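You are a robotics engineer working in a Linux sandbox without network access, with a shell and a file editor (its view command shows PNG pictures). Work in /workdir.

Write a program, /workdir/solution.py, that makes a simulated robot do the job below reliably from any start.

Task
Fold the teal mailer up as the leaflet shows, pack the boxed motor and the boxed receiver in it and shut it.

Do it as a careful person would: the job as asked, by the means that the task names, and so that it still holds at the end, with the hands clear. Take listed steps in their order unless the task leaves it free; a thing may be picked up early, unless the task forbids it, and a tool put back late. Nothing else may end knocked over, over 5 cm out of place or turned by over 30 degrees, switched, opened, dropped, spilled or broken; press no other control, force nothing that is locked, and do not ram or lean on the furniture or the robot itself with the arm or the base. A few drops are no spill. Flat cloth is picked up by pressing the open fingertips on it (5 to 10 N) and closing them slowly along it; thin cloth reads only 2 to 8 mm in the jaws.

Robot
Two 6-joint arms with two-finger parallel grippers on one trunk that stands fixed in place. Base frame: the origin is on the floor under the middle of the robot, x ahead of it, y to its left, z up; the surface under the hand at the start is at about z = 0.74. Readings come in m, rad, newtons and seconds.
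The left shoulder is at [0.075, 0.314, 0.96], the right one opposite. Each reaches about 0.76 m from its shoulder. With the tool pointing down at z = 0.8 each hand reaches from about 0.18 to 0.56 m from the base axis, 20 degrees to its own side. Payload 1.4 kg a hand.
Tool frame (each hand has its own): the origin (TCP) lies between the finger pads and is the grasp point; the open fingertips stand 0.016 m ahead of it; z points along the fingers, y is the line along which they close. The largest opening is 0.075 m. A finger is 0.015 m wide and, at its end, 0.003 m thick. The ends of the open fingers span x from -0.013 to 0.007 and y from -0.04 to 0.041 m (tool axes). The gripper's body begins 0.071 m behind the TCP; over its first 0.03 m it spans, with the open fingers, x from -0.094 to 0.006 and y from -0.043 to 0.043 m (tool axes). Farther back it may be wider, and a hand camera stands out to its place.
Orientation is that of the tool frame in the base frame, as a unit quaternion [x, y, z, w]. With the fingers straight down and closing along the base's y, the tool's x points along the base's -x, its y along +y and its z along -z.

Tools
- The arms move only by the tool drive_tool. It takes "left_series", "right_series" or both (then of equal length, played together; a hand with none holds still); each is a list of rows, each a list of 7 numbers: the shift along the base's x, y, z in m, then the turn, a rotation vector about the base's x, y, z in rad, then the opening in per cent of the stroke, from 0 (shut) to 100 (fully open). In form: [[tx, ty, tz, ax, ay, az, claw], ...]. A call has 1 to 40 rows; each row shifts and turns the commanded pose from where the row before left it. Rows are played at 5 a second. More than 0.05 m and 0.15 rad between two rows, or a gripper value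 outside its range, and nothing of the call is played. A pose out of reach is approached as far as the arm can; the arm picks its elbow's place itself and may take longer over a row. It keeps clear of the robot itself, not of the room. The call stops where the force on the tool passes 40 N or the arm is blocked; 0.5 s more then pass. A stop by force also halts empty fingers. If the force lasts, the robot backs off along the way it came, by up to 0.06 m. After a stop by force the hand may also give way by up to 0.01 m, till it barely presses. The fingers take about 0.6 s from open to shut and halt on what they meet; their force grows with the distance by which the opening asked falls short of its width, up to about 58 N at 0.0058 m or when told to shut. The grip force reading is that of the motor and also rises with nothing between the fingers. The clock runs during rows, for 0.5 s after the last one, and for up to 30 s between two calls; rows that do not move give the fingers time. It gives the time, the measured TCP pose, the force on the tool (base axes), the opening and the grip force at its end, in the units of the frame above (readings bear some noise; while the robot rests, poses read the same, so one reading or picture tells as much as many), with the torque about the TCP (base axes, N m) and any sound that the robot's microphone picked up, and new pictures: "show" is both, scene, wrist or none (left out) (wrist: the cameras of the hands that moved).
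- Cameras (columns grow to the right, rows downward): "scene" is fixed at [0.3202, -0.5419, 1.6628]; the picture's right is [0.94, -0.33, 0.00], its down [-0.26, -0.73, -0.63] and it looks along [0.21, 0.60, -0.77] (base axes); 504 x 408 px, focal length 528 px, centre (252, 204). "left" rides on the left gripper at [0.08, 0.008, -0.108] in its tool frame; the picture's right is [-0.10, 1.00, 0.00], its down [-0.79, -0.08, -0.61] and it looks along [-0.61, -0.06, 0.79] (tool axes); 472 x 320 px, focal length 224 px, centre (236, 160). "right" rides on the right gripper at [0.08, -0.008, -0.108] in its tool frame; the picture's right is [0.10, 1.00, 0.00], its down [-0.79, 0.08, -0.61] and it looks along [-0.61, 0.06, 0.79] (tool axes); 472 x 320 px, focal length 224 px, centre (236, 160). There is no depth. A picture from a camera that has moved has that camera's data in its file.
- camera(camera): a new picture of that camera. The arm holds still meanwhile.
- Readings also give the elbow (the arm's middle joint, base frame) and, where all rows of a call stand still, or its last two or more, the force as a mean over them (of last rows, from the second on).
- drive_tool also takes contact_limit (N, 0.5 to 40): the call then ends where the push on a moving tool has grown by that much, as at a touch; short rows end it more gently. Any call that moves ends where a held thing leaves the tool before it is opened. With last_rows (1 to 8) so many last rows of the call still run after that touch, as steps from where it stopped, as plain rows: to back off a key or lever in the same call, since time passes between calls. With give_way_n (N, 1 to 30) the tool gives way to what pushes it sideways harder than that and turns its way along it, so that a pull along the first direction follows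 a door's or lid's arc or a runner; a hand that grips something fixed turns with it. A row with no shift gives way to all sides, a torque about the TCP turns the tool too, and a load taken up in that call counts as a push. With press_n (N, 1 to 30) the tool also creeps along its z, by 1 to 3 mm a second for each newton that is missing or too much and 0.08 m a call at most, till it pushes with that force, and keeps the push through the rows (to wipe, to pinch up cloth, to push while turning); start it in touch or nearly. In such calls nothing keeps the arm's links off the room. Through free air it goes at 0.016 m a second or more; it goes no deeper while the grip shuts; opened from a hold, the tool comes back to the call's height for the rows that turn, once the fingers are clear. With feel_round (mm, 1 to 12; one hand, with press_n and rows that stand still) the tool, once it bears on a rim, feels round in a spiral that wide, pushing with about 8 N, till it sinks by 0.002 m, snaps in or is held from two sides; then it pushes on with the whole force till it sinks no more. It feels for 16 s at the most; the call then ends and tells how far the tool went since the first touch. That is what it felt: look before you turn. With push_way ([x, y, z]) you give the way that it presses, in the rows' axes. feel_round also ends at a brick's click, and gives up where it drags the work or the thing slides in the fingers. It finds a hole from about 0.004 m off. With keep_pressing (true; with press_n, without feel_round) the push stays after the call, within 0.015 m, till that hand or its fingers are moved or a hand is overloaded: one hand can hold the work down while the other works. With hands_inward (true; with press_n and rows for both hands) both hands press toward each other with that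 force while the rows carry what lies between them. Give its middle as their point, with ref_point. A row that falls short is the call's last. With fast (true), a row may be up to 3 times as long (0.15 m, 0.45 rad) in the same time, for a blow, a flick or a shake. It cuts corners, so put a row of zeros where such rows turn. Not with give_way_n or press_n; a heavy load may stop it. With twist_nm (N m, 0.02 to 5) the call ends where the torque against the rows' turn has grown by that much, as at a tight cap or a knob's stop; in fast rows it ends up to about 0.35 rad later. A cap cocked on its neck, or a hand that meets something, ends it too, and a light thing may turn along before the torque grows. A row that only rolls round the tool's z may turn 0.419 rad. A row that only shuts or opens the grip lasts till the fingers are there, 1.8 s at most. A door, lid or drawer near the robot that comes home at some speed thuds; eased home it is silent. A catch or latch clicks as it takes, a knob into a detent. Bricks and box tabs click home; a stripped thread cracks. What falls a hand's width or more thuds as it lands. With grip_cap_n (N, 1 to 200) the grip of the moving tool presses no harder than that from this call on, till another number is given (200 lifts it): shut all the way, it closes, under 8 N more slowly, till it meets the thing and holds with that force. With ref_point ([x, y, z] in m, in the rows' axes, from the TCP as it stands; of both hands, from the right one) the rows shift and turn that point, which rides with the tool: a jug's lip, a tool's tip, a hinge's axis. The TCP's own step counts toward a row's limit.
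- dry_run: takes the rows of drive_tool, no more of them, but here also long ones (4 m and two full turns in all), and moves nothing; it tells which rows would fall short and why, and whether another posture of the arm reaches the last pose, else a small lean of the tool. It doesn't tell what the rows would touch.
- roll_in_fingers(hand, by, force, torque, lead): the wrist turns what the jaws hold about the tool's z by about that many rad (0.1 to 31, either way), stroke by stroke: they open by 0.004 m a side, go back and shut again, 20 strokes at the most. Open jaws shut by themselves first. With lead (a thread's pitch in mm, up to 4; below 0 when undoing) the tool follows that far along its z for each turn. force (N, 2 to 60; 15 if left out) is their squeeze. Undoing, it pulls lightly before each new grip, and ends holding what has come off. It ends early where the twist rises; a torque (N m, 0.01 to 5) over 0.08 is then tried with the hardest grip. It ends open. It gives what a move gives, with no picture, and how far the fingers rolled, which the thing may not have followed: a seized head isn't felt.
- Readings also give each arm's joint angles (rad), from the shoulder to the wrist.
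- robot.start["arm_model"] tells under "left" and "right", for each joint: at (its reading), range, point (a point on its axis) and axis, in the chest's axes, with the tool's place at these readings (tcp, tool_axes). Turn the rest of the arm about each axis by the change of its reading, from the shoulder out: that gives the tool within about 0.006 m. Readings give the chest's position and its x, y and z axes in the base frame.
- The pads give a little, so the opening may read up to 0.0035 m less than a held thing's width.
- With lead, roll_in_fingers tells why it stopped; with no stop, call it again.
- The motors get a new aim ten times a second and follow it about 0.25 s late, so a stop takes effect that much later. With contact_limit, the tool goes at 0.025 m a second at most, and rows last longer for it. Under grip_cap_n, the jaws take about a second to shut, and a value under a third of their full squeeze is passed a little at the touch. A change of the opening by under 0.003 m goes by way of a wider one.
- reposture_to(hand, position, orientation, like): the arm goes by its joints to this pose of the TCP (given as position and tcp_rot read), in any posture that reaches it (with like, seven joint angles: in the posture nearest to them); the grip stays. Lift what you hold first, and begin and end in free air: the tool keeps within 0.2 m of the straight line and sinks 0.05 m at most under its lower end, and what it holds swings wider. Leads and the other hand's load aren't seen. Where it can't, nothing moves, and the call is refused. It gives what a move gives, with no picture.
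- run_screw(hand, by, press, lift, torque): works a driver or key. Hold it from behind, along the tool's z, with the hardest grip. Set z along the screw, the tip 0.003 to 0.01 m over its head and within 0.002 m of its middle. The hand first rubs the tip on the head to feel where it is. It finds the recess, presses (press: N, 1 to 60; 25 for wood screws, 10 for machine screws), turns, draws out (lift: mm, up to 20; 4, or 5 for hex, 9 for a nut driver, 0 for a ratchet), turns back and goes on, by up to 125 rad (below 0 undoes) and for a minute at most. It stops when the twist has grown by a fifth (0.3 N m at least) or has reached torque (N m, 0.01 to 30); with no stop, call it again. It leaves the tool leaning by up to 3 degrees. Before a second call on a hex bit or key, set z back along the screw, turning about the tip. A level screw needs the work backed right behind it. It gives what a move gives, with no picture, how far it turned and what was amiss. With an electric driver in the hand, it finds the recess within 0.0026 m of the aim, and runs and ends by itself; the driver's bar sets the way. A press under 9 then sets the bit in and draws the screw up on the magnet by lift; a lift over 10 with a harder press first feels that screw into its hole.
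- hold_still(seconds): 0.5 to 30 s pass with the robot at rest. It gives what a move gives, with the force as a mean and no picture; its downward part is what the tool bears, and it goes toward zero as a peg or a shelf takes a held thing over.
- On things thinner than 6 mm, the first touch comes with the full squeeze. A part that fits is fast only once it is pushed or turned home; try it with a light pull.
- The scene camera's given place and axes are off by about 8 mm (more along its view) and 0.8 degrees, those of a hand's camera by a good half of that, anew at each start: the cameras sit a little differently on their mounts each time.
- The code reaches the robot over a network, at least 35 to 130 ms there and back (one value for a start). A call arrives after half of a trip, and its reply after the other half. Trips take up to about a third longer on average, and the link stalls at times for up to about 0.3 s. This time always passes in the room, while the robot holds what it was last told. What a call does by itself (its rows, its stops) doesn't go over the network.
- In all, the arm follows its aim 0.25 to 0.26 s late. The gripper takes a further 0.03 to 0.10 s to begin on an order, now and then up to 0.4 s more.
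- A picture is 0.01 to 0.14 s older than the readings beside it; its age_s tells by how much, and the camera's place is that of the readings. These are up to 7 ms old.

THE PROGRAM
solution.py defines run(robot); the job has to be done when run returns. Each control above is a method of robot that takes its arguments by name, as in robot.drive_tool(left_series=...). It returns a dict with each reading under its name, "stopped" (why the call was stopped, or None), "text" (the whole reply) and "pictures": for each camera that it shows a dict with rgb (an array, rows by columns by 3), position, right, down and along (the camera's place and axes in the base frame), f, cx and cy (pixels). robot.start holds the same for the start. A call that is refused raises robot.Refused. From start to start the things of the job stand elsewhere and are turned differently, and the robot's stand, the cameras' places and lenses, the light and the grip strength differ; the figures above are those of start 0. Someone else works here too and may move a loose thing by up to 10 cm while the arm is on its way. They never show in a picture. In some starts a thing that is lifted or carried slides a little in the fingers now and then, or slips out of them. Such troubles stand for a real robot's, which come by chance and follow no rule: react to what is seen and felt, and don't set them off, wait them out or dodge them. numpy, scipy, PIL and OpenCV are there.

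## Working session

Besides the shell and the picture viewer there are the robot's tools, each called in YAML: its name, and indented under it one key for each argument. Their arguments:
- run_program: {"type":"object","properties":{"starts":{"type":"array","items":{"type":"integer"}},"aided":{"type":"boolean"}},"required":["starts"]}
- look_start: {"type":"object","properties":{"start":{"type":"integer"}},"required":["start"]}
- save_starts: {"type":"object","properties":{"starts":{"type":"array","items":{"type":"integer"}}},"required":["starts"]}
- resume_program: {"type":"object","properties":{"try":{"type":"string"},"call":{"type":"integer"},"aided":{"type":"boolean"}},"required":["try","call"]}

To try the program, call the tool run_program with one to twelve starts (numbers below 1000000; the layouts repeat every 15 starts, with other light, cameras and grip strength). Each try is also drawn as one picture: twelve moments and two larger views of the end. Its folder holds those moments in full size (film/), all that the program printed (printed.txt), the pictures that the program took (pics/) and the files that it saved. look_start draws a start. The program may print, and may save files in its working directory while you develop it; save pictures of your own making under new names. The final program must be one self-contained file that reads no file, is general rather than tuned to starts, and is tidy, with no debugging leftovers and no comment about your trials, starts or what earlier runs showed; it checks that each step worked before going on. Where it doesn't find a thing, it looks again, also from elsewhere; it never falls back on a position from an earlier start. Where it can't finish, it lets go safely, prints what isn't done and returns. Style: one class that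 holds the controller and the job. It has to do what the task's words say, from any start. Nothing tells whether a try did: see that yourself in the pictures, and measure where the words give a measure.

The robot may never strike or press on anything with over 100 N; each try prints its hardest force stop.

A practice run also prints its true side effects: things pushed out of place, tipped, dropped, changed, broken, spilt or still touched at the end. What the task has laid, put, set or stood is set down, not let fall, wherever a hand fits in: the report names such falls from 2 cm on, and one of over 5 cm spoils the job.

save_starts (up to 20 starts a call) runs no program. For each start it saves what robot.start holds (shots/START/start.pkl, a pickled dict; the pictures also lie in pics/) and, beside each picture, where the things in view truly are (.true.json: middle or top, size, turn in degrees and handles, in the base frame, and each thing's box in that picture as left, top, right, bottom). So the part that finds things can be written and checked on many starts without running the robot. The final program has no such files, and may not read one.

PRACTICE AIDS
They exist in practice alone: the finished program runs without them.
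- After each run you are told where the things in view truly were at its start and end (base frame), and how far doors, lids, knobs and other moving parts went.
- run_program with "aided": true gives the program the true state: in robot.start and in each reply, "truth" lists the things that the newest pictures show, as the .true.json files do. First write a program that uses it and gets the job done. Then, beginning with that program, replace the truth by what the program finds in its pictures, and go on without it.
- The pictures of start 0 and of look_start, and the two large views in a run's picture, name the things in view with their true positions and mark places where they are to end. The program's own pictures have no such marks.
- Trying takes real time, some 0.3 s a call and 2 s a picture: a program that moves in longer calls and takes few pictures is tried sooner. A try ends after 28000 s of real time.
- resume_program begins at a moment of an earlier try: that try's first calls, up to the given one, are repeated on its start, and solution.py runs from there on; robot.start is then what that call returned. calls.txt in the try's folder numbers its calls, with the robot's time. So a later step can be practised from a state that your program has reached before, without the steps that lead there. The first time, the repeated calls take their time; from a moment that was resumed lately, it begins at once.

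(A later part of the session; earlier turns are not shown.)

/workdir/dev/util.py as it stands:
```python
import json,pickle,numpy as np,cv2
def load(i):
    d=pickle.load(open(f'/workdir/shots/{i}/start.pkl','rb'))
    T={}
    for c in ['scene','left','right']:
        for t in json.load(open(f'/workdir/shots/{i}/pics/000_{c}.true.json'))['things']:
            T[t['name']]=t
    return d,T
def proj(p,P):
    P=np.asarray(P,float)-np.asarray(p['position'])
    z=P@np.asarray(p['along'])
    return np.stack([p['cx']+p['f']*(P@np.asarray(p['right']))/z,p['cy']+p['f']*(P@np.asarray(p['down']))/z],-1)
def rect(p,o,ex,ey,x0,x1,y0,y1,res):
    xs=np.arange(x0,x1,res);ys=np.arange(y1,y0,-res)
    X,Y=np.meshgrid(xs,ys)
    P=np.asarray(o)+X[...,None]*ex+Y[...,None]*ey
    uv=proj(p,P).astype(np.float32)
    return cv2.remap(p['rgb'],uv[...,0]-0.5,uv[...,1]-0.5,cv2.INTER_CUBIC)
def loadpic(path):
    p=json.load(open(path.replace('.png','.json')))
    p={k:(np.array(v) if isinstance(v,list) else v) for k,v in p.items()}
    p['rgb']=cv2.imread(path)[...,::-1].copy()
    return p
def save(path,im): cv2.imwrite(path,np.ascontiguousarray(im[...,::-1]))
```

View /workdir/start0/pics/000_scene.png

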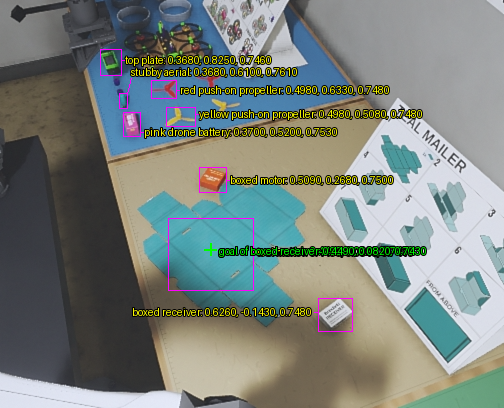

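```bash
cd /workdir; cat dev/e6.py; cat dev/arm.py; cat dev/mont.py; python3 -c "
import pickle
c=pickle.load(open('runs/013_start3/calib.pkl','rb'))
print(len(c)); 
for k,v in c[3].items():
    if k not in('pictures','truth'): print(k,v)
print({k:{a:(b if a!='rgb' else b.shape) for a,b in v.items()} for k,v in c[3]['pictures'].items()})
for t in c[1]['truth']: print(t)
"
```

```text
import pickle,time
def run(robot):
    t0=time.time()
    b=B(robot);W=b.W;rng=np.random.default_rng(int(b.M[0][0]*1e4))
    D=Rz(90)@DOWN
    data=[{k:v for k,v in b.o.items()}]
    def sample(h):
        sg=1 if h=='right' else -1
        while 1:
            p=[sg*rng.uniform(75,160),rng.uniform(-50,40),rng.uniform(35,110)]
            R=Ry(sg*rng.uniform(5,45))@Rx(rng.uniform(-5,30))@Rz(sg*rng.uniform(-15,45))@D
            w=W(p,R,[0,100,40][len(data)%3])
            q,e=b.arm[h].ik(w[0],w[1],[.3*1,.6,1.5,.8,1.57,0])
            if e<1e-4 and (np.minimum(q-b.arm[h].rng[:,0],b.arm[h].rng[:,1]-q)>.15).all() and q[2]<2.5: return w
    b.go('up',left=([.3,.25,.95],DOWN,100),right=([.3,-.25,.95],DOWN,100),show='scene');data.append(dict(b.o))
    for i in range(15):
        b.go('c',left=sample('left'),right=sample('right'),v=.02,w=.1,show='wrist')
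        data.append(dict(b.o,cmd=dict(b.cmd)))
    pickle.dump(data,open('calib.pkl','wb'));log('wall',time.time()-t0,b.o['time_s'])
ARM={'left': {'at': [-0.75451, 0.40893, 0.0, 1.44112, 1.28317, 1.58074, -0.75171], 'range': [[-2.58309, 3.01942], [-1.53589, 2.05949], [0.0, 0.0], [0.03491, 3.05433], [-1.53589, 1.53589], [0.03491, 3.10669], [-2.05949, 2.05949]], 'point': [[0.06, 0.3, -0.0409], [0.0746, 0.3137, 0.0], [0.0746, 0.3137, 0.0], [0.1511, 0.3856, 0.2422], [0.3347, 0.5582, 0.2324], [0.3639, 0.5857, 0.1587], [0.3351, 0.5591, 0.1231]], 'axis': [[0.0, 0.0, -1.0], [-0.685, 0.7286, 0.0], [0.0, 0.0, 0.0], [-0.685, 0.7286, 0.0], [-0.685, 0.7286, 0.0], [0.7286, 0.6849, 0.0083], [0.0008, -0.0129, 0.9999]], 'slides': [False, False, False, False, False, False, False], 'tcp': [0.291, 0.5607, -0.0079], 'tool_axes': [[-1.0, -0.0029, 0.0008], [-0.0029, 0.9999, 0.013], [-0.0008, 0.0129, -0.9999]]}, 'right': {'at': [-0.44733, 0.09756, 0.0, 1.66435, 1.37532, 1.58092, -0.44436], 'range': [[-2.58309, 3.01942], [-1.53589, 2.05949], [0.0, 0.0], [0.03491, 3.05433], [-1.53589, 1.53589], [0.03491, 3.10669], [-2.05949, 2.05949]], 'point': [[0.06, -0.3, -0.0409], [0.078, -0.3086, 0.0], [0.078, -0.3086, 0.0], [0.1012, -0.3198, 0.2627], [0.3284, -0.4287, 0.2751], [0.3643, -0.446, 0.2012], [0.3286, -0.4293, 0.1658]], 'axis': [[0.0, 0.0, 1.0], [0.4326, 0.9016, 0.0], [0.0, 0.0, 0.0], [0.4326, 0.9016, 0.0], [0.4326, 0.9016, 0.0], [-0.9016, 0.4326, -0.0042], [-0.0006, -0.011, -0.9999]], 'slides': [False, False, False, False, False, False, False], 'tcp': [0.2846, -0.4306, 0.0348], 'tool_axes': [[-1.0, 0.0029, 0.0005], [0.0029, 0.9999, -0.011], [-0.0006, -0.011, -0.9999]]}}
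import sys,glob
from PIL import Image,ImageDraw
# mont.py rundir scale cols names...
d=sorted(glob.glob('/workdir/runs/'+sys.argv[1]+'*'))[0];sc=float(sys.argv[2]);c=int(sys.argv[3]);ims=[]
for n in sys.argv[4:]:
    n,*crop=n.split(':')
    for f in sorted(glob.glob(f'{d}/pics/{n}*.png')) or sorted(glob.glob(f'{d}/{n}*.png')):
        im=Image.open(f).convert('RGB');s=sc
        if crop:
            b=list(map(int,crop[0].split(',')));s=sc*472/(b[2]-b[0]);im=im.crop(b)
        im=im.resize((int(im.width*s),int(im.height*s)),Image.LANCZOS).point(lambda v:255*(v/255)**.85)
        ImageDraw.Draw(im).text((3,3),f.split('/')[-1][:-4],fill=(255,255,0));ims.append(im)
W=max(i.width for i in ims);rows=[ims[i:i+c] for i in range(0,len(ims),c)]
M=Image.new('RGB',(W*c,sum(max(i.height for i in r) for r in rows)));y=0
for r in rows:
    for k,i in enumerate(r): M.paste(i,(k*W,y))
    y+=max(i.height for i in r)
M.save('/workdir/pics/a.png')
17
stopped None
text time_s: 7.1
left_position: [0.4952, 0.0682, 0.7961]
left_tcp_rot: [0.071, 0.991, -0.108, 0.025]
left_force: [-4.7, 1.8, -0.5]
left_ft_torque: [-0.06, 0.0, 0.02]
left_gripper_width: 0.0
left_grip_force: 44.7
left_joint angles: [0.403, 1.112, 0.0, 0.866, 1.045, 1.382, 0.271]
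left_elbow: [0.2944, 0.1997, 1.0758]
right_position: [0.4714, -0.193, 0.8553]
right_tcp_rot: [-0.074, 0.995, 0.061, -0.026]
right_force: [-6.9, -0.8, -0.4]
right_ft_torque: [0.03, 0.0, 0.0]
right_gripper_width: 0.0001
right_grip_force: 41.0
right_joint angles: [0.199, 0.901, 0.0, 1.035, 1.241, 1.443, 0.051]
right_elbow: [0.2828, -0.2565, 1.1242]
left joints allow a turn about the tool's z of: [2.269, -1.745]
right joints allow a turn about the tool's z of: [2.094, -2.094]
chest position: [-0.0001, 0.0, 0.9599]
chest axes: [[1.0, 0.0, 0.0], [0.0, 1.0, 0.0], [0.0, 0.0, 1.0]]
time_s 7.1
left_position [0.4952, 0.0682, 0.7961]
left_tcp_rot [0.071, 0.991, -0.108, 0.025]
left_force [-4.7, 1.8, -0.5]
left_ft_torque [-0.06, 0.0, 0.02]
left_gripper_width 0.0
left_grip_force 44.7
left_joint angles [0.403, 1.112, 0.0, 0.866, 1.045, 1.382, 0.271]
left_elbow [0.2944, 0.1997, 1.0758]
right_position [0.4714, -0.193, 0.8553]
right_tcp_rot [-0.074, 0.995, 0.061, -0.026]
right_force [-6.9, -0.8, -0.4]
right_ft_torque [0.03, 0.0, 0.0]
right_gripper_width 0.0001
right_grip_force 41.0
right_joint angles [0.199, 0.901, 0.0, 1.035, 1.241, 1.443, 0.051]
right_elbow [0.2828, -0.2565, 1.1242]
left joints allow a turn about the tool's z of [2.269, -1.745]
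right joints allow a turn about the tool's z of [2.094, -2.094]
chest position [-0.0001, 0.0, 0.9599]
chest axes [[1.0, 0.0, 0.0], [0.0, 1.0, 0.0], [0.0, 0.0, 1.0]]
cmd {'left': (array([0.49396616, 0.06872968, 0.79364423]), array([[-0.98792263,  0.15252446,  0.02729757],
       [ 0.14392223,  0.96853969, -0.20302036],
       [-0.05740435, -0.19663968, -0.97879394]])), 'right': (array([ 0.47149767, -0.19325061,  0.85135336]), array([[-0.98584334, -0.15181443, -0.0711708 ],
       [-0.15859937,  0.98205307,  0.10206864],
       [ 0.05439801,  0.11191133, -0.99222815]]))}
{'right': {'position': array([ 0.4006, -0.2238,  0.9646]), 'right': array([-0.2384,  0.9626,  0.1288]), 'down': array([0.8039, 0.1213, 0.5823]), 'along': array([ 0.545 ,  0.2423, -0.8026]), 'f': 223.9, 'cx': 236.0, 'cy': 160.0, 'age_s': 0.024, 'rgb': (320, 472, 3)}, 'left': {'position': array([0.4144, 0.1105, 0.8946]), 'right': array([ 0.2407,  0.9492, -0.203 ]), 'down': array([ 0.7465, -0.0473,  0.6637]), 'along': array([ 0.6203, -0.3113, -0.72  ]), 'f': 223.9, 'cx': 236.0, 'cy': 160.0, 'age_s': 0.054, 'rgb': (320, 472, 3)}}
{'name': 'teal mailer', 'centre': [0.452, -0.034, 0.741], 'size': [0.166, 0.089, 0.003], 'yaw': -96.0, 'tilt': 0, 'foot_top_z': [0.74, 0.743]}
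{'name': 'boxed motor', 'centre': [0.39, 0.242, 0.75], 'size': [0.046, 0.046, 0.02], 'yaw': 45.0, 'tilt': 0, 'foot_top_z': [0.74, 0.76]}
{'name': 'teal mailer inside', 'top': [0.456, -0.034, 0.743], 'size': [0.122, 0.062], 'yaw': -96.0}
{'name': 'boxed receiver', 'centre': [0.404, -0.3, 0.748], 'size': [0.054, 0.036, 0.016], 'yaw': 23.0, 'tilt': 0, 'foot_top_z': [0.74, 0.756]}
{'name': 'teal mailer right inner wall', 'centre': [0.434, -0.208, 0.741], 'handles': [[0.432, -0.228, 0.741]], 'moves': 'turns', 'axis': [-1.0, 0.1, 0.0], 'pivot': [0.437, -0.18, 0.741], 'now': -0.0, 'shut_open': [90.0, 0.0]}
{'name': 'teal mailer right front ear', 'centre': [0.371, -0.125, 0.741], 'handles': [[0.373, -0.139, 0.741]], 'moves': 'turns', 'axis': [-1.0, 0.1, 0.0], 'pivot': [0.37, -0.106, 0.741], 'now': -0.0, 'shut_open': [90.0, 0.0]}
{'name': 'teal mailer right wall top', 'centre': [0.437, -0.177, 0.741], 'moves': 'turns', 'axis': [-1.0, 0.1, 0.0], 'pivot': [0.438, -0.173, 0.741], 'now': -0.0, 'shut_open': [90.0, 0.0]}
{'name': 'pink drone battery', 'centre': [0.37, 0.42, 0.753], 'size': [0.06, 0.03, 0.027], 'yaw': -93.0, 'tilt': 0, 'foot_top_z': [0.74, 0.767]}
{'name': 'teal mailer right outer wall', 'centre': [0.441, -0.145, 0.741], 'moves': 'turns', 'axis': [-1.0, 0.1, 0.0], 'pivot': [0.443, -0.116, 0.741], 'now': -0.0, 'shut_open': [90.0, 0.0]}
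{'name': 'teal mailer left front ear', 'centre': [0.39, 0.072, 0.741], 'handles': [[0.395, 0.085, 0.741]], 'moves': 'turns', 'axis': [1.0, -0.1, 0.0], 'pivot': [0.386, 0.053, 0.741], 'now': -0.0, 'shut_open': [90.0, 0.0]}
{'name': 'teal mailer left inner wall', 'centre': [0.469, 0.14, 0.741], 'handles': [[0.471, 0.161, 0.741]], 'moves': 'turns', 'axis': [1.0, -0.1, 0.0], 'pivot': [0.466, 0.113, 0.741], 'now': -0.0, 'shut_open': [90.0, 0.0]}
{'name': 'teal mailer left wall top', 'centre': [0.466, 0.11, 0.741], 'moves': 'turns', 'axis': [1.0, -0.1, 0.0], 'pivot': [0.465, 0.106, 0.741], 'now': -0.0, 'shut_open': [90.0, 0.0]}
{'name': 'teal mailer left outer wall', 'centre': [0.462, 0.078, 0.741], 'moves': 'turns', 'axis': [1.0, -0.1, 0.0], 'pivot': [0.46, 0.049, 0.741], 'now': -0.0, 'shut_open': [90.0, 0.0]}
{'name': 'teal mailer front wall', 'centre': [0.379, -0.026, 0.741], 'moves': 'turns', 'axis': [0.1, 1.0, 0.0], 'pivot': [0.407, -0.029, 0.741], 'now': 0.0, 'shut_open': [90.0, 0.0]}
{'name': 'teal mailer right back ear', 'centre': [0.513, -0.139, 0.741], 'handles': [[0.508, -0.152, 0.741]], 'moves': 'turns', 'axis': [-1.0, 0.1, 0.0], 'pivot': [0.517, -0.12, 0.741], 'now': 0.0, 'shut_open': [90.0, 0.0]}
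{'name': 'yellow push-on propeller', 'centre': [0.498, 0.408, 0.748], 'size': [0.071, 0.077, 0.016], 'yaw': -39.0, 'tilt': 0, 'foot_top_z': [0.74, 0.756]}
```

```bash
cd /workdir; ls runs/013_start3/pics | head -40; python3 dev/mont.py 013_start3 0.8 4 '00[2-9]_*' ; python3 - <<'E'
import pickle
for s in (3,5,11):
    c=pickle.load(open(f'/workdir/runs/013_start{s}/calib.pkl','rb'))
    print(s,{k:v['f'] for k,v in c[0]['pictures'].items()})
E
```

```text
000_left.json
000_left.png
000_right.json
000_right.png
000_scene.json
000_scene.png
001_scene.json
001_scene.png
002_left.json
002_left.png
002_right.json
002_right.png
003_left.json
003_left.png
003_right.json
003_right.png
005_left.json
005_left.png
005_right.json
005_right.png
006_left.json
006_left.png
006_right.json
006_right.png
007_left.json
007_left.png
007_right.json
007_right.png
009_left.json
009_left.png
009_right.json
009_right.png
010_left.json
010_left.png
010_right.json
010_right.png
011_left.json
011_left.png
011_right.json
011_right.png
3 {'scene': 560.5, 'right': 223.9, 'left': 223.9}
5 {'scene': 533.1, 'right': 223.9, 'left': 223.9}
11 {'scene': 365.2, 'right': 223.9, 'left': 223.9}
```

View /workdir/pics/a.png

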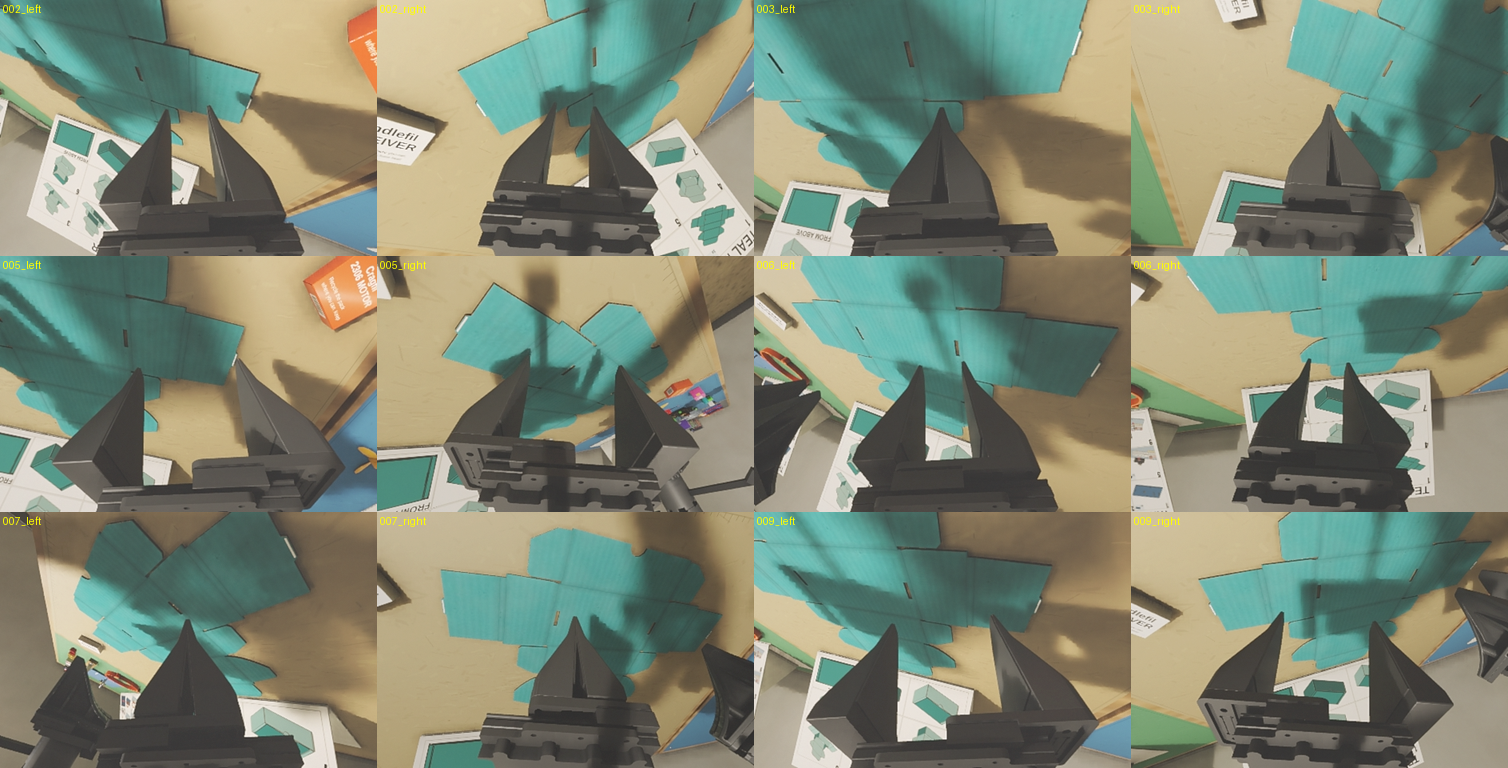

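```bash
cd /workdir/dev; cat > a1.py <<'E'
from util import *
from scipy.optimize import least_squares
np.set_printoptions(precision=2,suppress=True,linewidth=170)
D=[]
for i in range(15):
    d,T=load(i)
    if 'teal mailer' in T: D.append((i,T))
names=sorted({n for i,T in D for n in T if 'teal mailer' in n and 'pivot' in T[n]})
print(len(D),names)
keys=[(n,k) for n in names for k in('pivot','centre')]
import itertools
pose={i:np.r_[T['teal mailer']['centre'][:2],np.radians(T['teal mailer']['yaw']+90-90)] for i,T in D}
for it in range(20):
    L={}
    for n,k in keys+[(n,'handles') for n in names]:
        v=[]
        for i,T in D:
            if n in T and k in T[n]:
                x,y,a=pose[i];p=np.array(T[n][k]).reshape(-1,3)[0,:2]-[x,y]
                v.append([p@[np.cos(a),np.sin(a)],p@[-np.sin(a),np.cos(a)]])
        if v:L[n,k]=np.mean(v,0),len(v),np.std(v,0)
    for i,T in D:
        def f(q):
            x,y,a=q;R=np.array([[np.cos(a),-np.sin(a)],[np.sin(a),np.cos(a)]])
            return np.concatenate([R@L[n,k][0]+[x,y]-T[n][k][:2] for n,k in keys if n in T]+[q[:2]-T['teal mailer']['centre'][:2],[.01*(a-np.radians(T['teal mailer']['yaw']))]])
        pose[i]=least_squares(f,pose[i]).x
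for k,v in sorted(L.items()):print(k,v[0]*1000,v[1],v[2]*1000)
pickle.dump(pose,open('poses.pkl','wb'))
for i in pose: print(i,pose[i][:2]*1000,np.degrees(pose[i][2]))
E
python3 a1.py
```

```text
15 ['teal mailer back wall', 'teal mailer front wall', 'teal mailer left back ear', 'teal mailer left front ear', 'teal mailer left inner wall', 'teal mailer left lid wing', 'teal mailer left outer wall', 'teal mailer left wall top', 'teal mailer lid', 'teal mailer right back ear', 'teal mailer right front ear', 'teal mailer right inner wall', 'teal mailer right lid wing', 'teal mailer right outer wall', 'teal mailer right wall top', 'teal mailer tuck flap']
('teal mailer back wall', 'centre') [ 0.   73.08] 8 [0.23 0.36]
('teal mailer back wall', 'pivot') [ 0.02 44.61] 8 [0.28 0.24]
('teal mailer front wall', 'centre') [  0.03 -72.6 ] 9 [0.27 0.26]
('teal mailer front wall', 'pivot') [  0.   -44.42] 9 [0.39 0.3 ]
('teal mailer left back ear', 'centre') [-98.9   71.21] 5 [0.18 0.25]
('teal mailer left back ear', 'handles') [-112.51   67.59] 5 [0.29 0.22]
('teal mailer left back ear', 'pivot') [-79.91  73.86] 5 [0.22 0.15]
('teal mailer left front ear', 'centre') [-98.95 -71.48] 8 [0.26 0.27]
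('teal mailer left front ear', 'handles') [-112.21  -67.79] 8 [0.19 0.29]
('teal mailer left front ear', 'pivot') [-79.61 -73.78] 8 [0.18 0.29]
('teal mailer left inner wall', 'centre') [-174.65   -0.05] 8 [0.18 0.26]
('teal mailer left inner wall', 'handles') [-195.27   -0.12] 8 [0.2  0.25]
('teal mailer left inner wall', 'pivot') [-147.04   -0.28] 8 [0.32 0.3 ]
('teal mailer left lid wing', 'centre') [-92.26 144.22] 5 [0.14 0.09]
('teal mailer left lid wing', 'handles') [-112.15  152.01] 5 [0.31 0.27]
('teal mailer left lid wing', 'pivot') [-71.99 142.65] 5 [0.23 0.16]
('teal mailer left outer wall', 'centre') [-112.01   -0.12] 7 [0.23 0.26]
('teal mailer left outer wall', 'pivot') [-83.1   -0.02] 7 [0.14 0.29]
('teal mailer left wall top', 'centre') [-143.9    -0.06] 7 [0.37 0.2 ]
('teal mailer left wall top', 'pivot') [-140.23   -0.15] 7 [0.23 0.28]
('teal mailer lid', 'centre') [ -0.06 144.51] 3 [0.18 0.21]
('teal mailer lid', 'pivot') [ -0.13 101.35] 3 [0.24 0.25]
('teal mailer right back ear', 'centre') [99.06 71.62] 6 [0.25 0.1 ]
('teal mailer right back ear', 'handles') [112.55  67.92] 6 [0.28 0.3 ]
('teal mailer right back ear', 'pivot') [79.82 73.94] 6 [0.23 0.34]
('teal mailer right front ear', 'centre') [ 99.04 -71.14] 7 [0.17 0.41]
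('teal mailer right front ear', 'handles') [112.32 -67.68] 7 [0.24 0.37]
('teal mailer right front ear', 'pivot') [ 80.12 -73.74] 7 [0.13 0.33]
('teal mailer right inner wall', 'centre') [174.72   0.04] 6 [0.35 0.14]
('teal mailer right inner wall', 'handles') [195.18   0.24] 6 [0.16 0.33]
('teal mailer right inner wall', 'pivot') [147.12   0.08] 6 [0.24 0.28]
('teal mailer right lid wing', 'centre') [ 92.5  144.05] 5 [0.08 0.28]
('teal mailer right lid wing', 'handles') [111.76 152.36] 5 [0.15 0.21]
('teal mailer right lid wing', 'pivot') [ 71.8  142.69] 5 [0.27 0.34]
('teal mailer right outer wall', 'centre') [112.01   0.23] 7 [0.2  0.32]
('teal mailer right outer wall', 'pivot') [83.36  0.28] 7 [0.29 0.29]
('teal mailer right wall top', 'centre') [143.83   0.03] 6 [0.3  0.27]
('teal mailer right wall top', 'pivot') [140.18  -0.02] 6 [0.27 0.31]
('teal mailer tuck flap', 'centre') [ -0.03 212.33] 3 [0.29 0.05]
('teal mailer tuck flap', 'handles') [ -0.13 229.28] 3 [0.35 0.33]
('teal mailer tuck flap', 'pivot') [ -0.44 187.08] 3 [0.03 0.19]
0 [445.  81.] -65.0
1 [394.06  -4.51] -109.72968378298147
2 [474.17  51.29] -50.94473350845287
3 [451.52 -33.54] -95.68630141075694
4 [491.92 -94.2 ] -33.53716306255328
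5 [386.92  43.77] -79.12287351055497
6 [404.18 -27.65] -73.81242699227037
7 [313.  66.] -102.0
8 [392.08  38.73] 7.888579725140591
9 [ 472.02 -128.61] -138.6197419932264
10 [391.15  67.59] -76.12500919309703
11 [485. -50.] -88.0
12 [ 383.   -100.78] -4.434854085479159
13 [468.05 -15.95] 102.8757532570694
14 [452.16 -49.95] -69.60564743048646
```

```bash
cd /workdir/dev; cat > a2.py <<'E'
from util import *
from scipy.spatial.transform import Rotation as Rot
from scipy.ndimage import map_coordinates
np.set_printoptions(precision=2,suppress=True,linewidth=170)
pose=pickle.load(open('poses.pkl','rb'))
half=[(12,-100),(80,-100),(110,-97),(119,-88),(119,-55),(110,-46),(85,-45),(140,-44),(141,-41),(200,-41),(200,41),(141,41),(140,44),(85,45),(110,46),(119,55),(119,88),(110,97),(80,100),(72,102),(72,106),(105,120),(119,150),(119,180),(72,182),(66,187),(66,225),(55,237)]
out=np.array(half+[(-x,y) for x,y in half[::-1]],float)
def samples(out,step=3):
    P=[];T=[]
    for a,b in zip(out,np.roll(out,-1,0)):
        L=np.linalg.norm(b-a);n=int(L/step)
        for k in range(n):P.append(a+(b-a)*(k+.5)/n);T.append((b-a)/L)
    return np.array(P),np.array(T)
def cam(p,x):
    R=Rot.from_rotvec(x[3:]).as_matrix()
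    return dict(p,position=np.array(p['position'])+x[:3],right=R@p['right'],down=R@p['down'],along=R@p['along'])
def W(s,P,z=3):
    x,y,a=pose[s];R=np.array([[np.cos(a),-np.sin(a)],[np.sin(a),np.cos(a)]])
    return np.c_[P@R.T/1000+[x,y],np.full(len(P),.74+z/1000)]
def fit(p,s,out,x=None):
    im=p['rgb'].astype(np.float32);t=(im[...,1]-im[...,0])/(im[...,1]+im[...,0]+10)
    gray=cv2.dilate(((np.abs(im[...,0]-im[...,2])<.2*im.max(2))&(im.max(2)<110)).astype(np.uint8),np.ones((1,1)))
    gray=cv2.dilate(cv2.morphologyEx(gray,cv2.MORPH_OPEN,np.ones((4,4))),np.ones((7,7)))
    d=im[...,1]-im[...,0]
    P,T=samples(out);A=W(s,P);Bq=W(s,P+T);x=np.zeros(6) if x is None else x
    for rad in (25,18,12,8,5,3,3):
        c=cam(p,x);u=proj(c,A);tt=proj(c,Bq)-u;tt/=np.linalg.norm(tt,axis=1)[:,None];n=np.c_[-tt[:,1],tt[:,0]]
        ss=np.arange(-rad-2,rad+2.1,.5);U=u[:,None]+n[:,None]*ss[:,None]-.5
        v=map_coordinates(t,[U[...,1],U[...,0]],order=1,cval=np.nan)
        dv=map_coordinates(d,[U[...,1],U[...,0]],order=1,cval=np.nan)
        g=np.nan_to_num(v[:,:-8]-v[:,8:])*((v[:,:-8]>.12)&(v[:,8:]<.08));k=np.argmax(g*np.exp(-(ss[4:-4]/rad)**2*.5),1);i=np.arange(len(k))
        win=np.stack([dv[i,k+j] for j in range(9)],1);fr=(win-win[:,-1:])/(win[:,:1]-win[:,-1:]+1e-6)
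        off=ss[k]+.5*(fr.sum(1)-.5)
        e=u+n*off[:,None]
        ok=(g[i,k]>.15)&np.isfinite(off)&((A-c['position'])@c['along']>.02)
        ei=np.clip(np.nan_to_num(e),0,[im.shape[1]-1,im.shape[0]-1]).astype(int);ok&=gray[ei[:,1],ei[:,0]]==0
        for _ in range(3):
            u0=proj(cam(p,x),A[ok]);r=((e[ok]-u0)*n[ok]).sum(1)
            Jm=np.stack([((proj(cam(p,x+1e-5*np.eye(6)[j]),A[ok])-u0)*n[ok]).sum(1)/1e-5 for j in range(6)],1)
            w=1/(1+(r/(rad/4))**2);Pm=np.diag(1/np.array([.02]*3+[.05]*3)**2)*(rad/2)**2
            x=x+np.linalg.solve(Jm.T@(Jm*w[:,None])+Pm,Jm.T@(w*r)-Pm@x)
    return x,r,ok,e
if __name__=='__main__':
    res=.25;acc=[]
    for s in (3,5,11):
        C=pickle.load(open(f'/workdir/runs/013_start{s}/calib.pkl','rb'))
        for o in C[2:]:
            for h,p in o['pictures'].items():
                x,r,ok,e=fit(p,s,out)
                m=np.median(np.abs(r))
                if m>1.5 or ok.sum()<100: print(s,h,'bad',m,ok.sum());continue
                c=cam(p,x);xs=np.arange(-215,215,res);ys=np.arange(250,-115,-res);X,Y=np.meshgrid(xs,ys);P=W(s,np.c_[X.ravel(),Y.ravel()])
                uv=(proj(c,P)-.5).astype(np.float32).reshape(*X.shape,2)
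                dist=np.linalg.norm(P-c['position'],axis=1).reshape(X.shape);z=((P-c['position'])@c['along']).reshape(X.shape)
                im=p['rgb'].astype(np.float32)
                gray=((np.abs(im[...,0]-im[...,2])<.2*im.max(2))&(im.max(2)<110)).astype(np.uint8)
                gray=cv2.dilate(cv2.morphologyEx(gray,cv2.MORPH_OPEN,np.ones((4,4))),np.ones((7,7)))
                w=cv2.remap(1-gray.astype(np.float32),uv[...,0],uv[...,1],cv2.INTER_LINEAR)*(z>.02)*((c['position'][2]-.743)/dist/np.maximum(z,.02)**2/30)**3*(uv[...,0]>3)*(uv[...,0]<468)*(uv[...,1]>3)*(uv[...,1]<316)
                R=cv2.remap(im,uv[...,0],uv[...,1],cv2.INTER_CUBIC)
                if not len(acc):acc=[0,0]
                acc[0]=acc[0]+R*w[...,None];acc[1]=acc[1]+w
    M=np.clip(acc[0]/(acc[1][...,None]+1e-9)*1.3,0,255).astype(np.uint8);np.save('../pics/mosaic.npy',M)
    for x in range(-200,201,20): cv2.line(M,(int((x+215)/res),0),(int((x+215)/res),12),(255,0,0),1)
    cv2.polylines(M,[np.c_[(out[:,0]+215)/res,(250-out[:,1])/res].astype(np.int32)],True,(255,0,0),1)
    save('../pics/a.png',M)
E
python3 a2.py
```

```text
(no output)
```

View /workdir/pics/a.png

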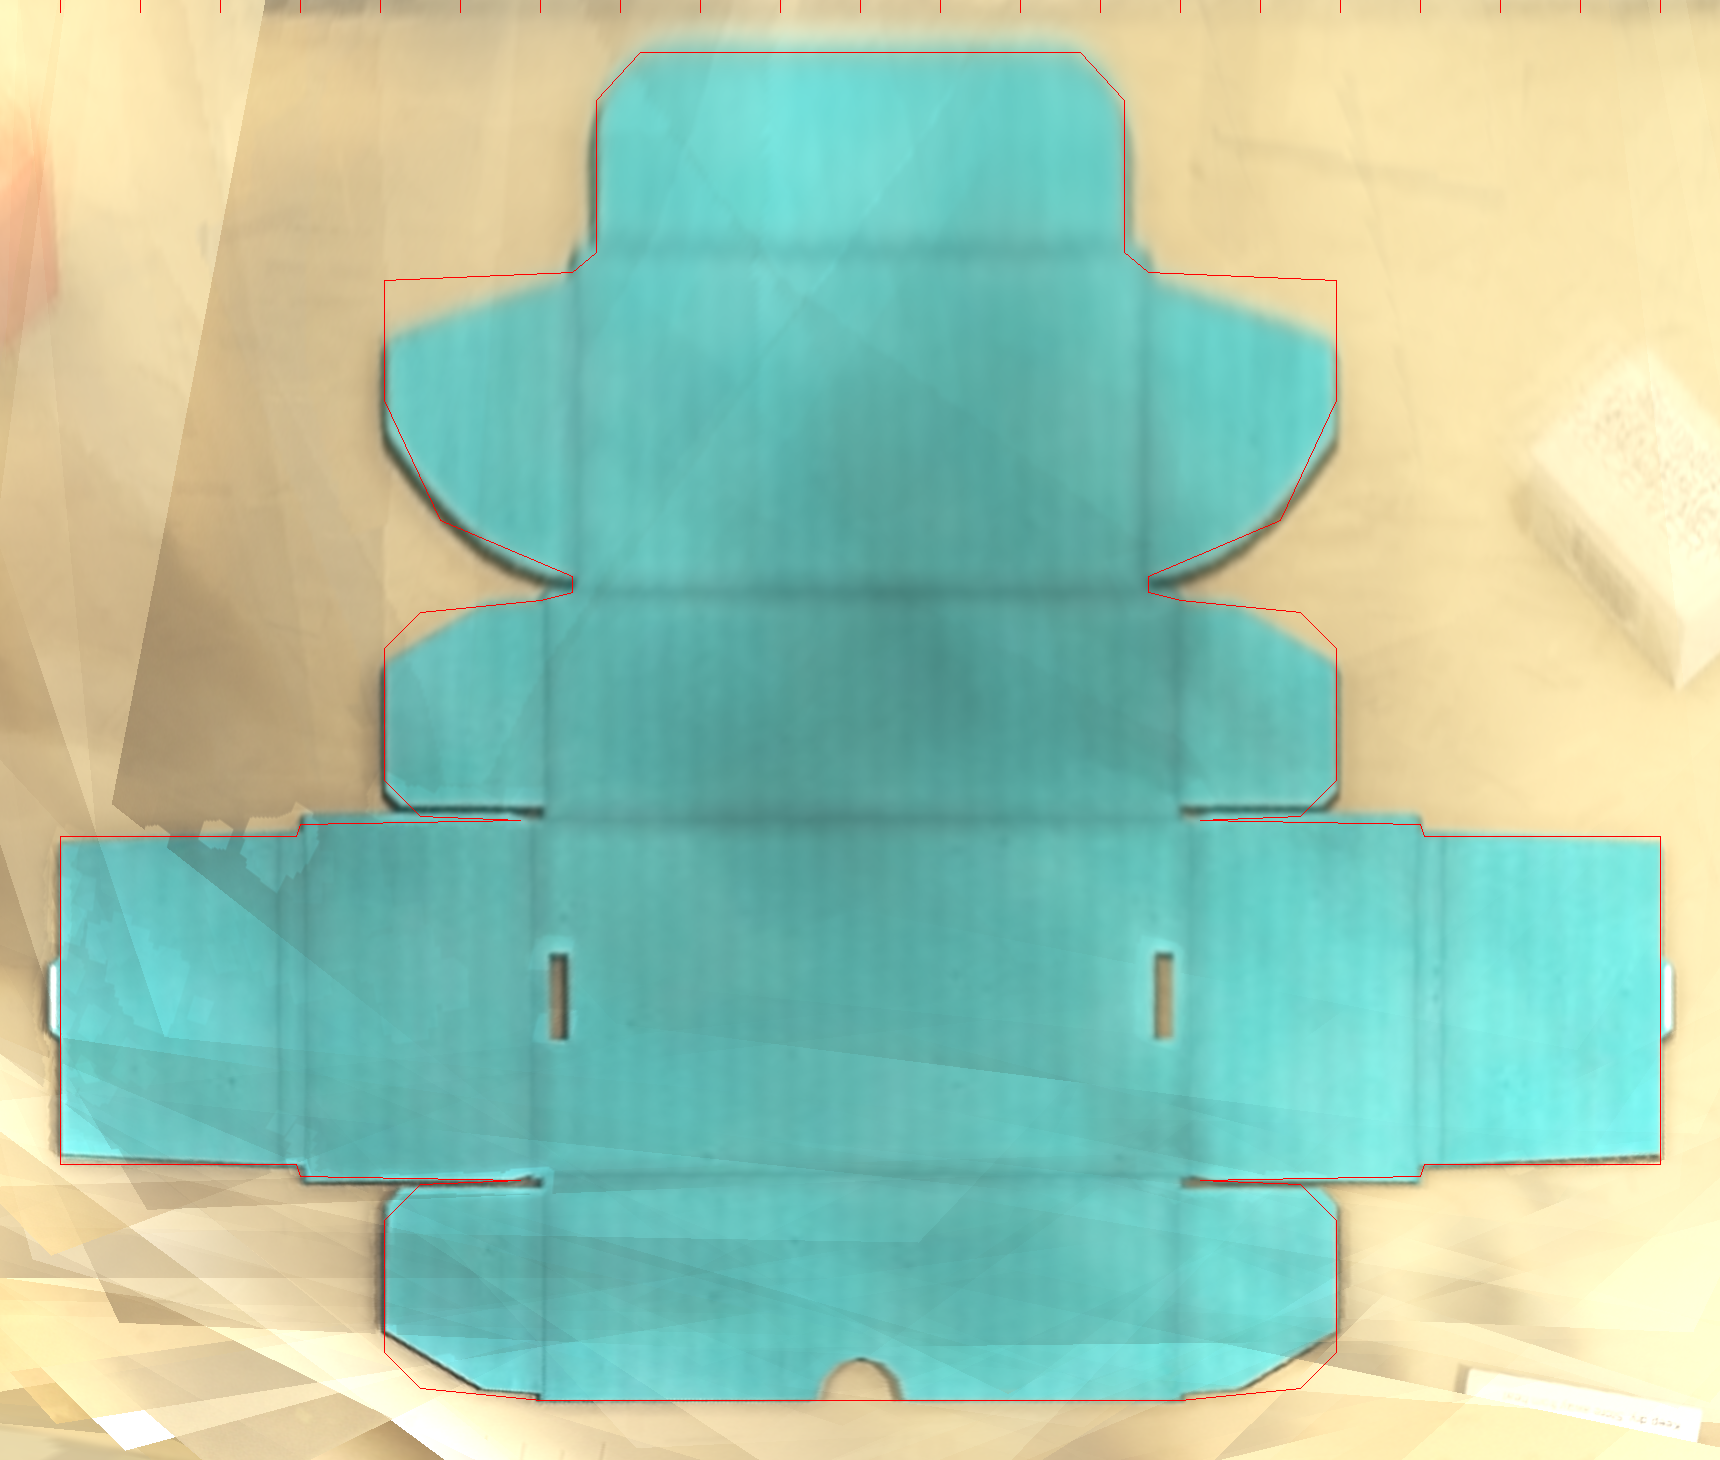

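```bash
cd /workdir/dev; cat > a3.py <<'E'
from a2 import *
import a2
half=[(0,-89.7),(7.3,-92.7),(10.3,-100),(80,-100),(80,-98.3),(95,-97.3),(119,-83),(119,-52),(115,-47.3),(114,-46.1),(140,-46.1),(140,-41.5),(200,-39.5),(200,39.5),(140,41.5),(140,46.1),(114,46.1),(115,47.3),(119,52),(119,83),(95,97.3),(80,98.3),(80,101),(72,101.5),(72,104.5),(78,104.8),(98,114),(110,126),(119,140),(119,164),(72,179),(72,187),(66,187),(66,226),(63.5,232),(56,238)]
out=np.array(half+[(-x,y) for x,y in half[:0:-1]],float)
if __name__=='__main__':
    P,T=samples(out);N=np.c_[T[:,1],-T[:,0]];res=[[] for _ in P];rad=[]
    fits={}
    for s in (3,5,11):
        C=pickle.load(open(f'/workdir/runs/013_start{s}/calib.pkl','rb'))
        for i,o in enumerate(C[2:]):
            for h,p in o['pictures'].items():
                x,r,ok,e=fit(p,s,out);c=cam(p,x);fits[s,i+2,h]=x,np.median(np.abs(r)),ok.sum()
                u=proj(c,W(s,P));nn=proj(c,W(s,P+N))-u;tt=proj(c,W(s,P+T))-u;tt/=np.linalg.norm(tt,axis=1)[:,None];n=np.c_[-tt[:,1],tt[:,0]];sc=(nn*n).sum(1)
                facing=(W(s,P+N)-W(s,P))[:,:2]*(c['position']-W(s,P))[:,:2];facing=facing.sum(1)>0
                for j,k in enumerate(np.where(ok)[0]):
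                    res[k].append((r[j]/sc[k],abs(sc[k]),facing[k]));rv=(u[k]-[236,160]);rad.append((np.linalg.norm(rv),r[j],n[k]@rv/np.linalg.norm(rv),facing[k],np.sign(sc[k])))
    pickle.dump(fits,open('fits.pkl','wb'))
    print(np.percentile([v[1] for v in fits.values()],[10,50,90,100]))
    rad=np.array(rad);g=np.abs(rad[:,1])<2
    for f in (0,1): print('facing',f,np.median((rad[:,1]*rad[:,4])[g&(rad[:,3]==f)]))
    for r0 in range(0,280,40):
        m=g&(rad[:,0]>r0)&(rad[:,0]<r0+40);print(r0,m.sum(),(rad[m,1]*rad[m,2]).sum()/(rad[m,2]**2).sum())
    k=0
    for a,b in zip(out,np.roll(out,-1,0)):
        n=int(np.linalg.norm(b-a)/3);o=[]
        for kk in np.array_split(np.arange(k,k+n),min(max(n,1),3)):
            v=np.array(sum([res[j] for j in kk],[])).reshape(-1,3)
            o.append([np.median(v[(v[:,2]==f),0]) if (v[:,2]==f).sum()>3 else np.nan for f in(0,1)])
        k+=n
        if a[0]>=0 and n: print(a,b,np.array(o).ravel())
E
python3 a3.py
```

```text
[0.13 0.19 0.24 0.31]
facing 0 -0.006110681699876452
facing 1 -0.1427187532427727
0 2956 -0.020258637513969058
40 5674 -0.08910973204074756
80 5777 -0.048455944132629714
120 5608 -0.01989876100970425
160 3677 -0.03403395857279345
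200 2282 -0.039404801123729
240 567 0.008109325051040618
[  0.  -89.7] [  7.3 -92.7] [-0.43 -0.33 -0.5  -0.38]
[  7.3 -92.7] [  10.3 -100. ] [-0.89 -0.53 -0.7  -0.24]
[  10.3 -100. ] [  80. -100.] [0.11 0.23 0.09 0.26 0.1  0.22]
[ 80.  -98.3] [ 95.  -97.3] [-0.02  0.09 -0.08  0.04 -0.34 -0.06]
[ 95.  -97.3] [119. -83.] [-0.51 -0.23 -0.47 -0.23 -0.48 -0.11]
[119. -83.] [119. -52.] [-0.31 -0.05 -0.09 -0.04 -0.01 -0.05]
[119. -52.] [115.  -47.3] [ 0.11  0.08 -0.37 -0.16]
[114.  -46.1] [140.  -46.1] [-0.58 -0.5  -0.52 -0.42 -0.74 -0.37]
[140.  -46.1] [140.  -41.5] [-0.68  0.06]
[140.  -41.5] [200.  -39.5] [-0.11  0.08 -0.46 -0.39 -0.81 -0.64]
[200.  -39.5] [200.   39.5] [-0.01 -0.03  0.71  0.57  0.03 -0.02]
[200.   39.5] [140.   41.5] [-0.71   nan -0.39   nan -0.12   nan]
[140.   41.5] [140.   46.1] [-1.14 -0.04]
[140.   46.1] [114.   46.1] [-0.57   nan -0.48   nan -0.6    nan]
[115.   47.3] [119.  52.] [ 0.02 -0.58  0.11 -0.26]
[119.  52.] [119.  83.] [ 0.61  0.01  0.47  0.03  0.45 -0.  ]
[119.  83.] [95.  97.3] [0.18  nan 0.23  nan 0.27  nan]
[95.  97.3] [80.  98.3] [0.44  nan 0.31  nan 0.16  nan]
[ 80. 101.] [ 72.  101.5] [-1.7  nan  nan  nan]
[ 72.  101.5] [ 72.  104.5] [nan nan]
[ 72.  104.5] [ 78.  104.8] [  nan   nan   nan -1.18]
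[ 78.  104.8] [ 98. 114.] [  nan  0.03   nan  0.21   nan -0.78]
[ 98. 114.] [110. 126.] [-0.87 -1.27 -0.76 -1.16 -0.84 -1.62]
[110. 126.] [119. 140.] [-0.77 -1.27 -0.24 -0.91 -0.32 -0.95]
[119. 140.] [119. 164.] [ 0.26 -0.57  0.29 -0.46  0.12 -0.46]
[119. 164.] [ 72. 179.] [-0.2    nan  0.24   nan  0.44   nan]
[ 72. 179.] [ 72. 187.] [ 0.3  -0.13 -0.45 -3.22]
[ 72. 187.] [ 66. 187.] [-1.59   nan  0.21   nan]
[ 66. 187.] [ 66. 226.] [ 1.09  0.16  1.5   0.1   0.44 -0.67]
[ 66. 226.] [ 63.5 232. ] [-1.89 -3.16 -2.32 -3.69]
[ 63.5 232. ] [ 56. 238.] [-2.86   nan -2.79   nan -2.82   nan]
[ 56. 238.] [-56. 238.] [-0.37   nan -0.1    nan -0.34   nan]
```

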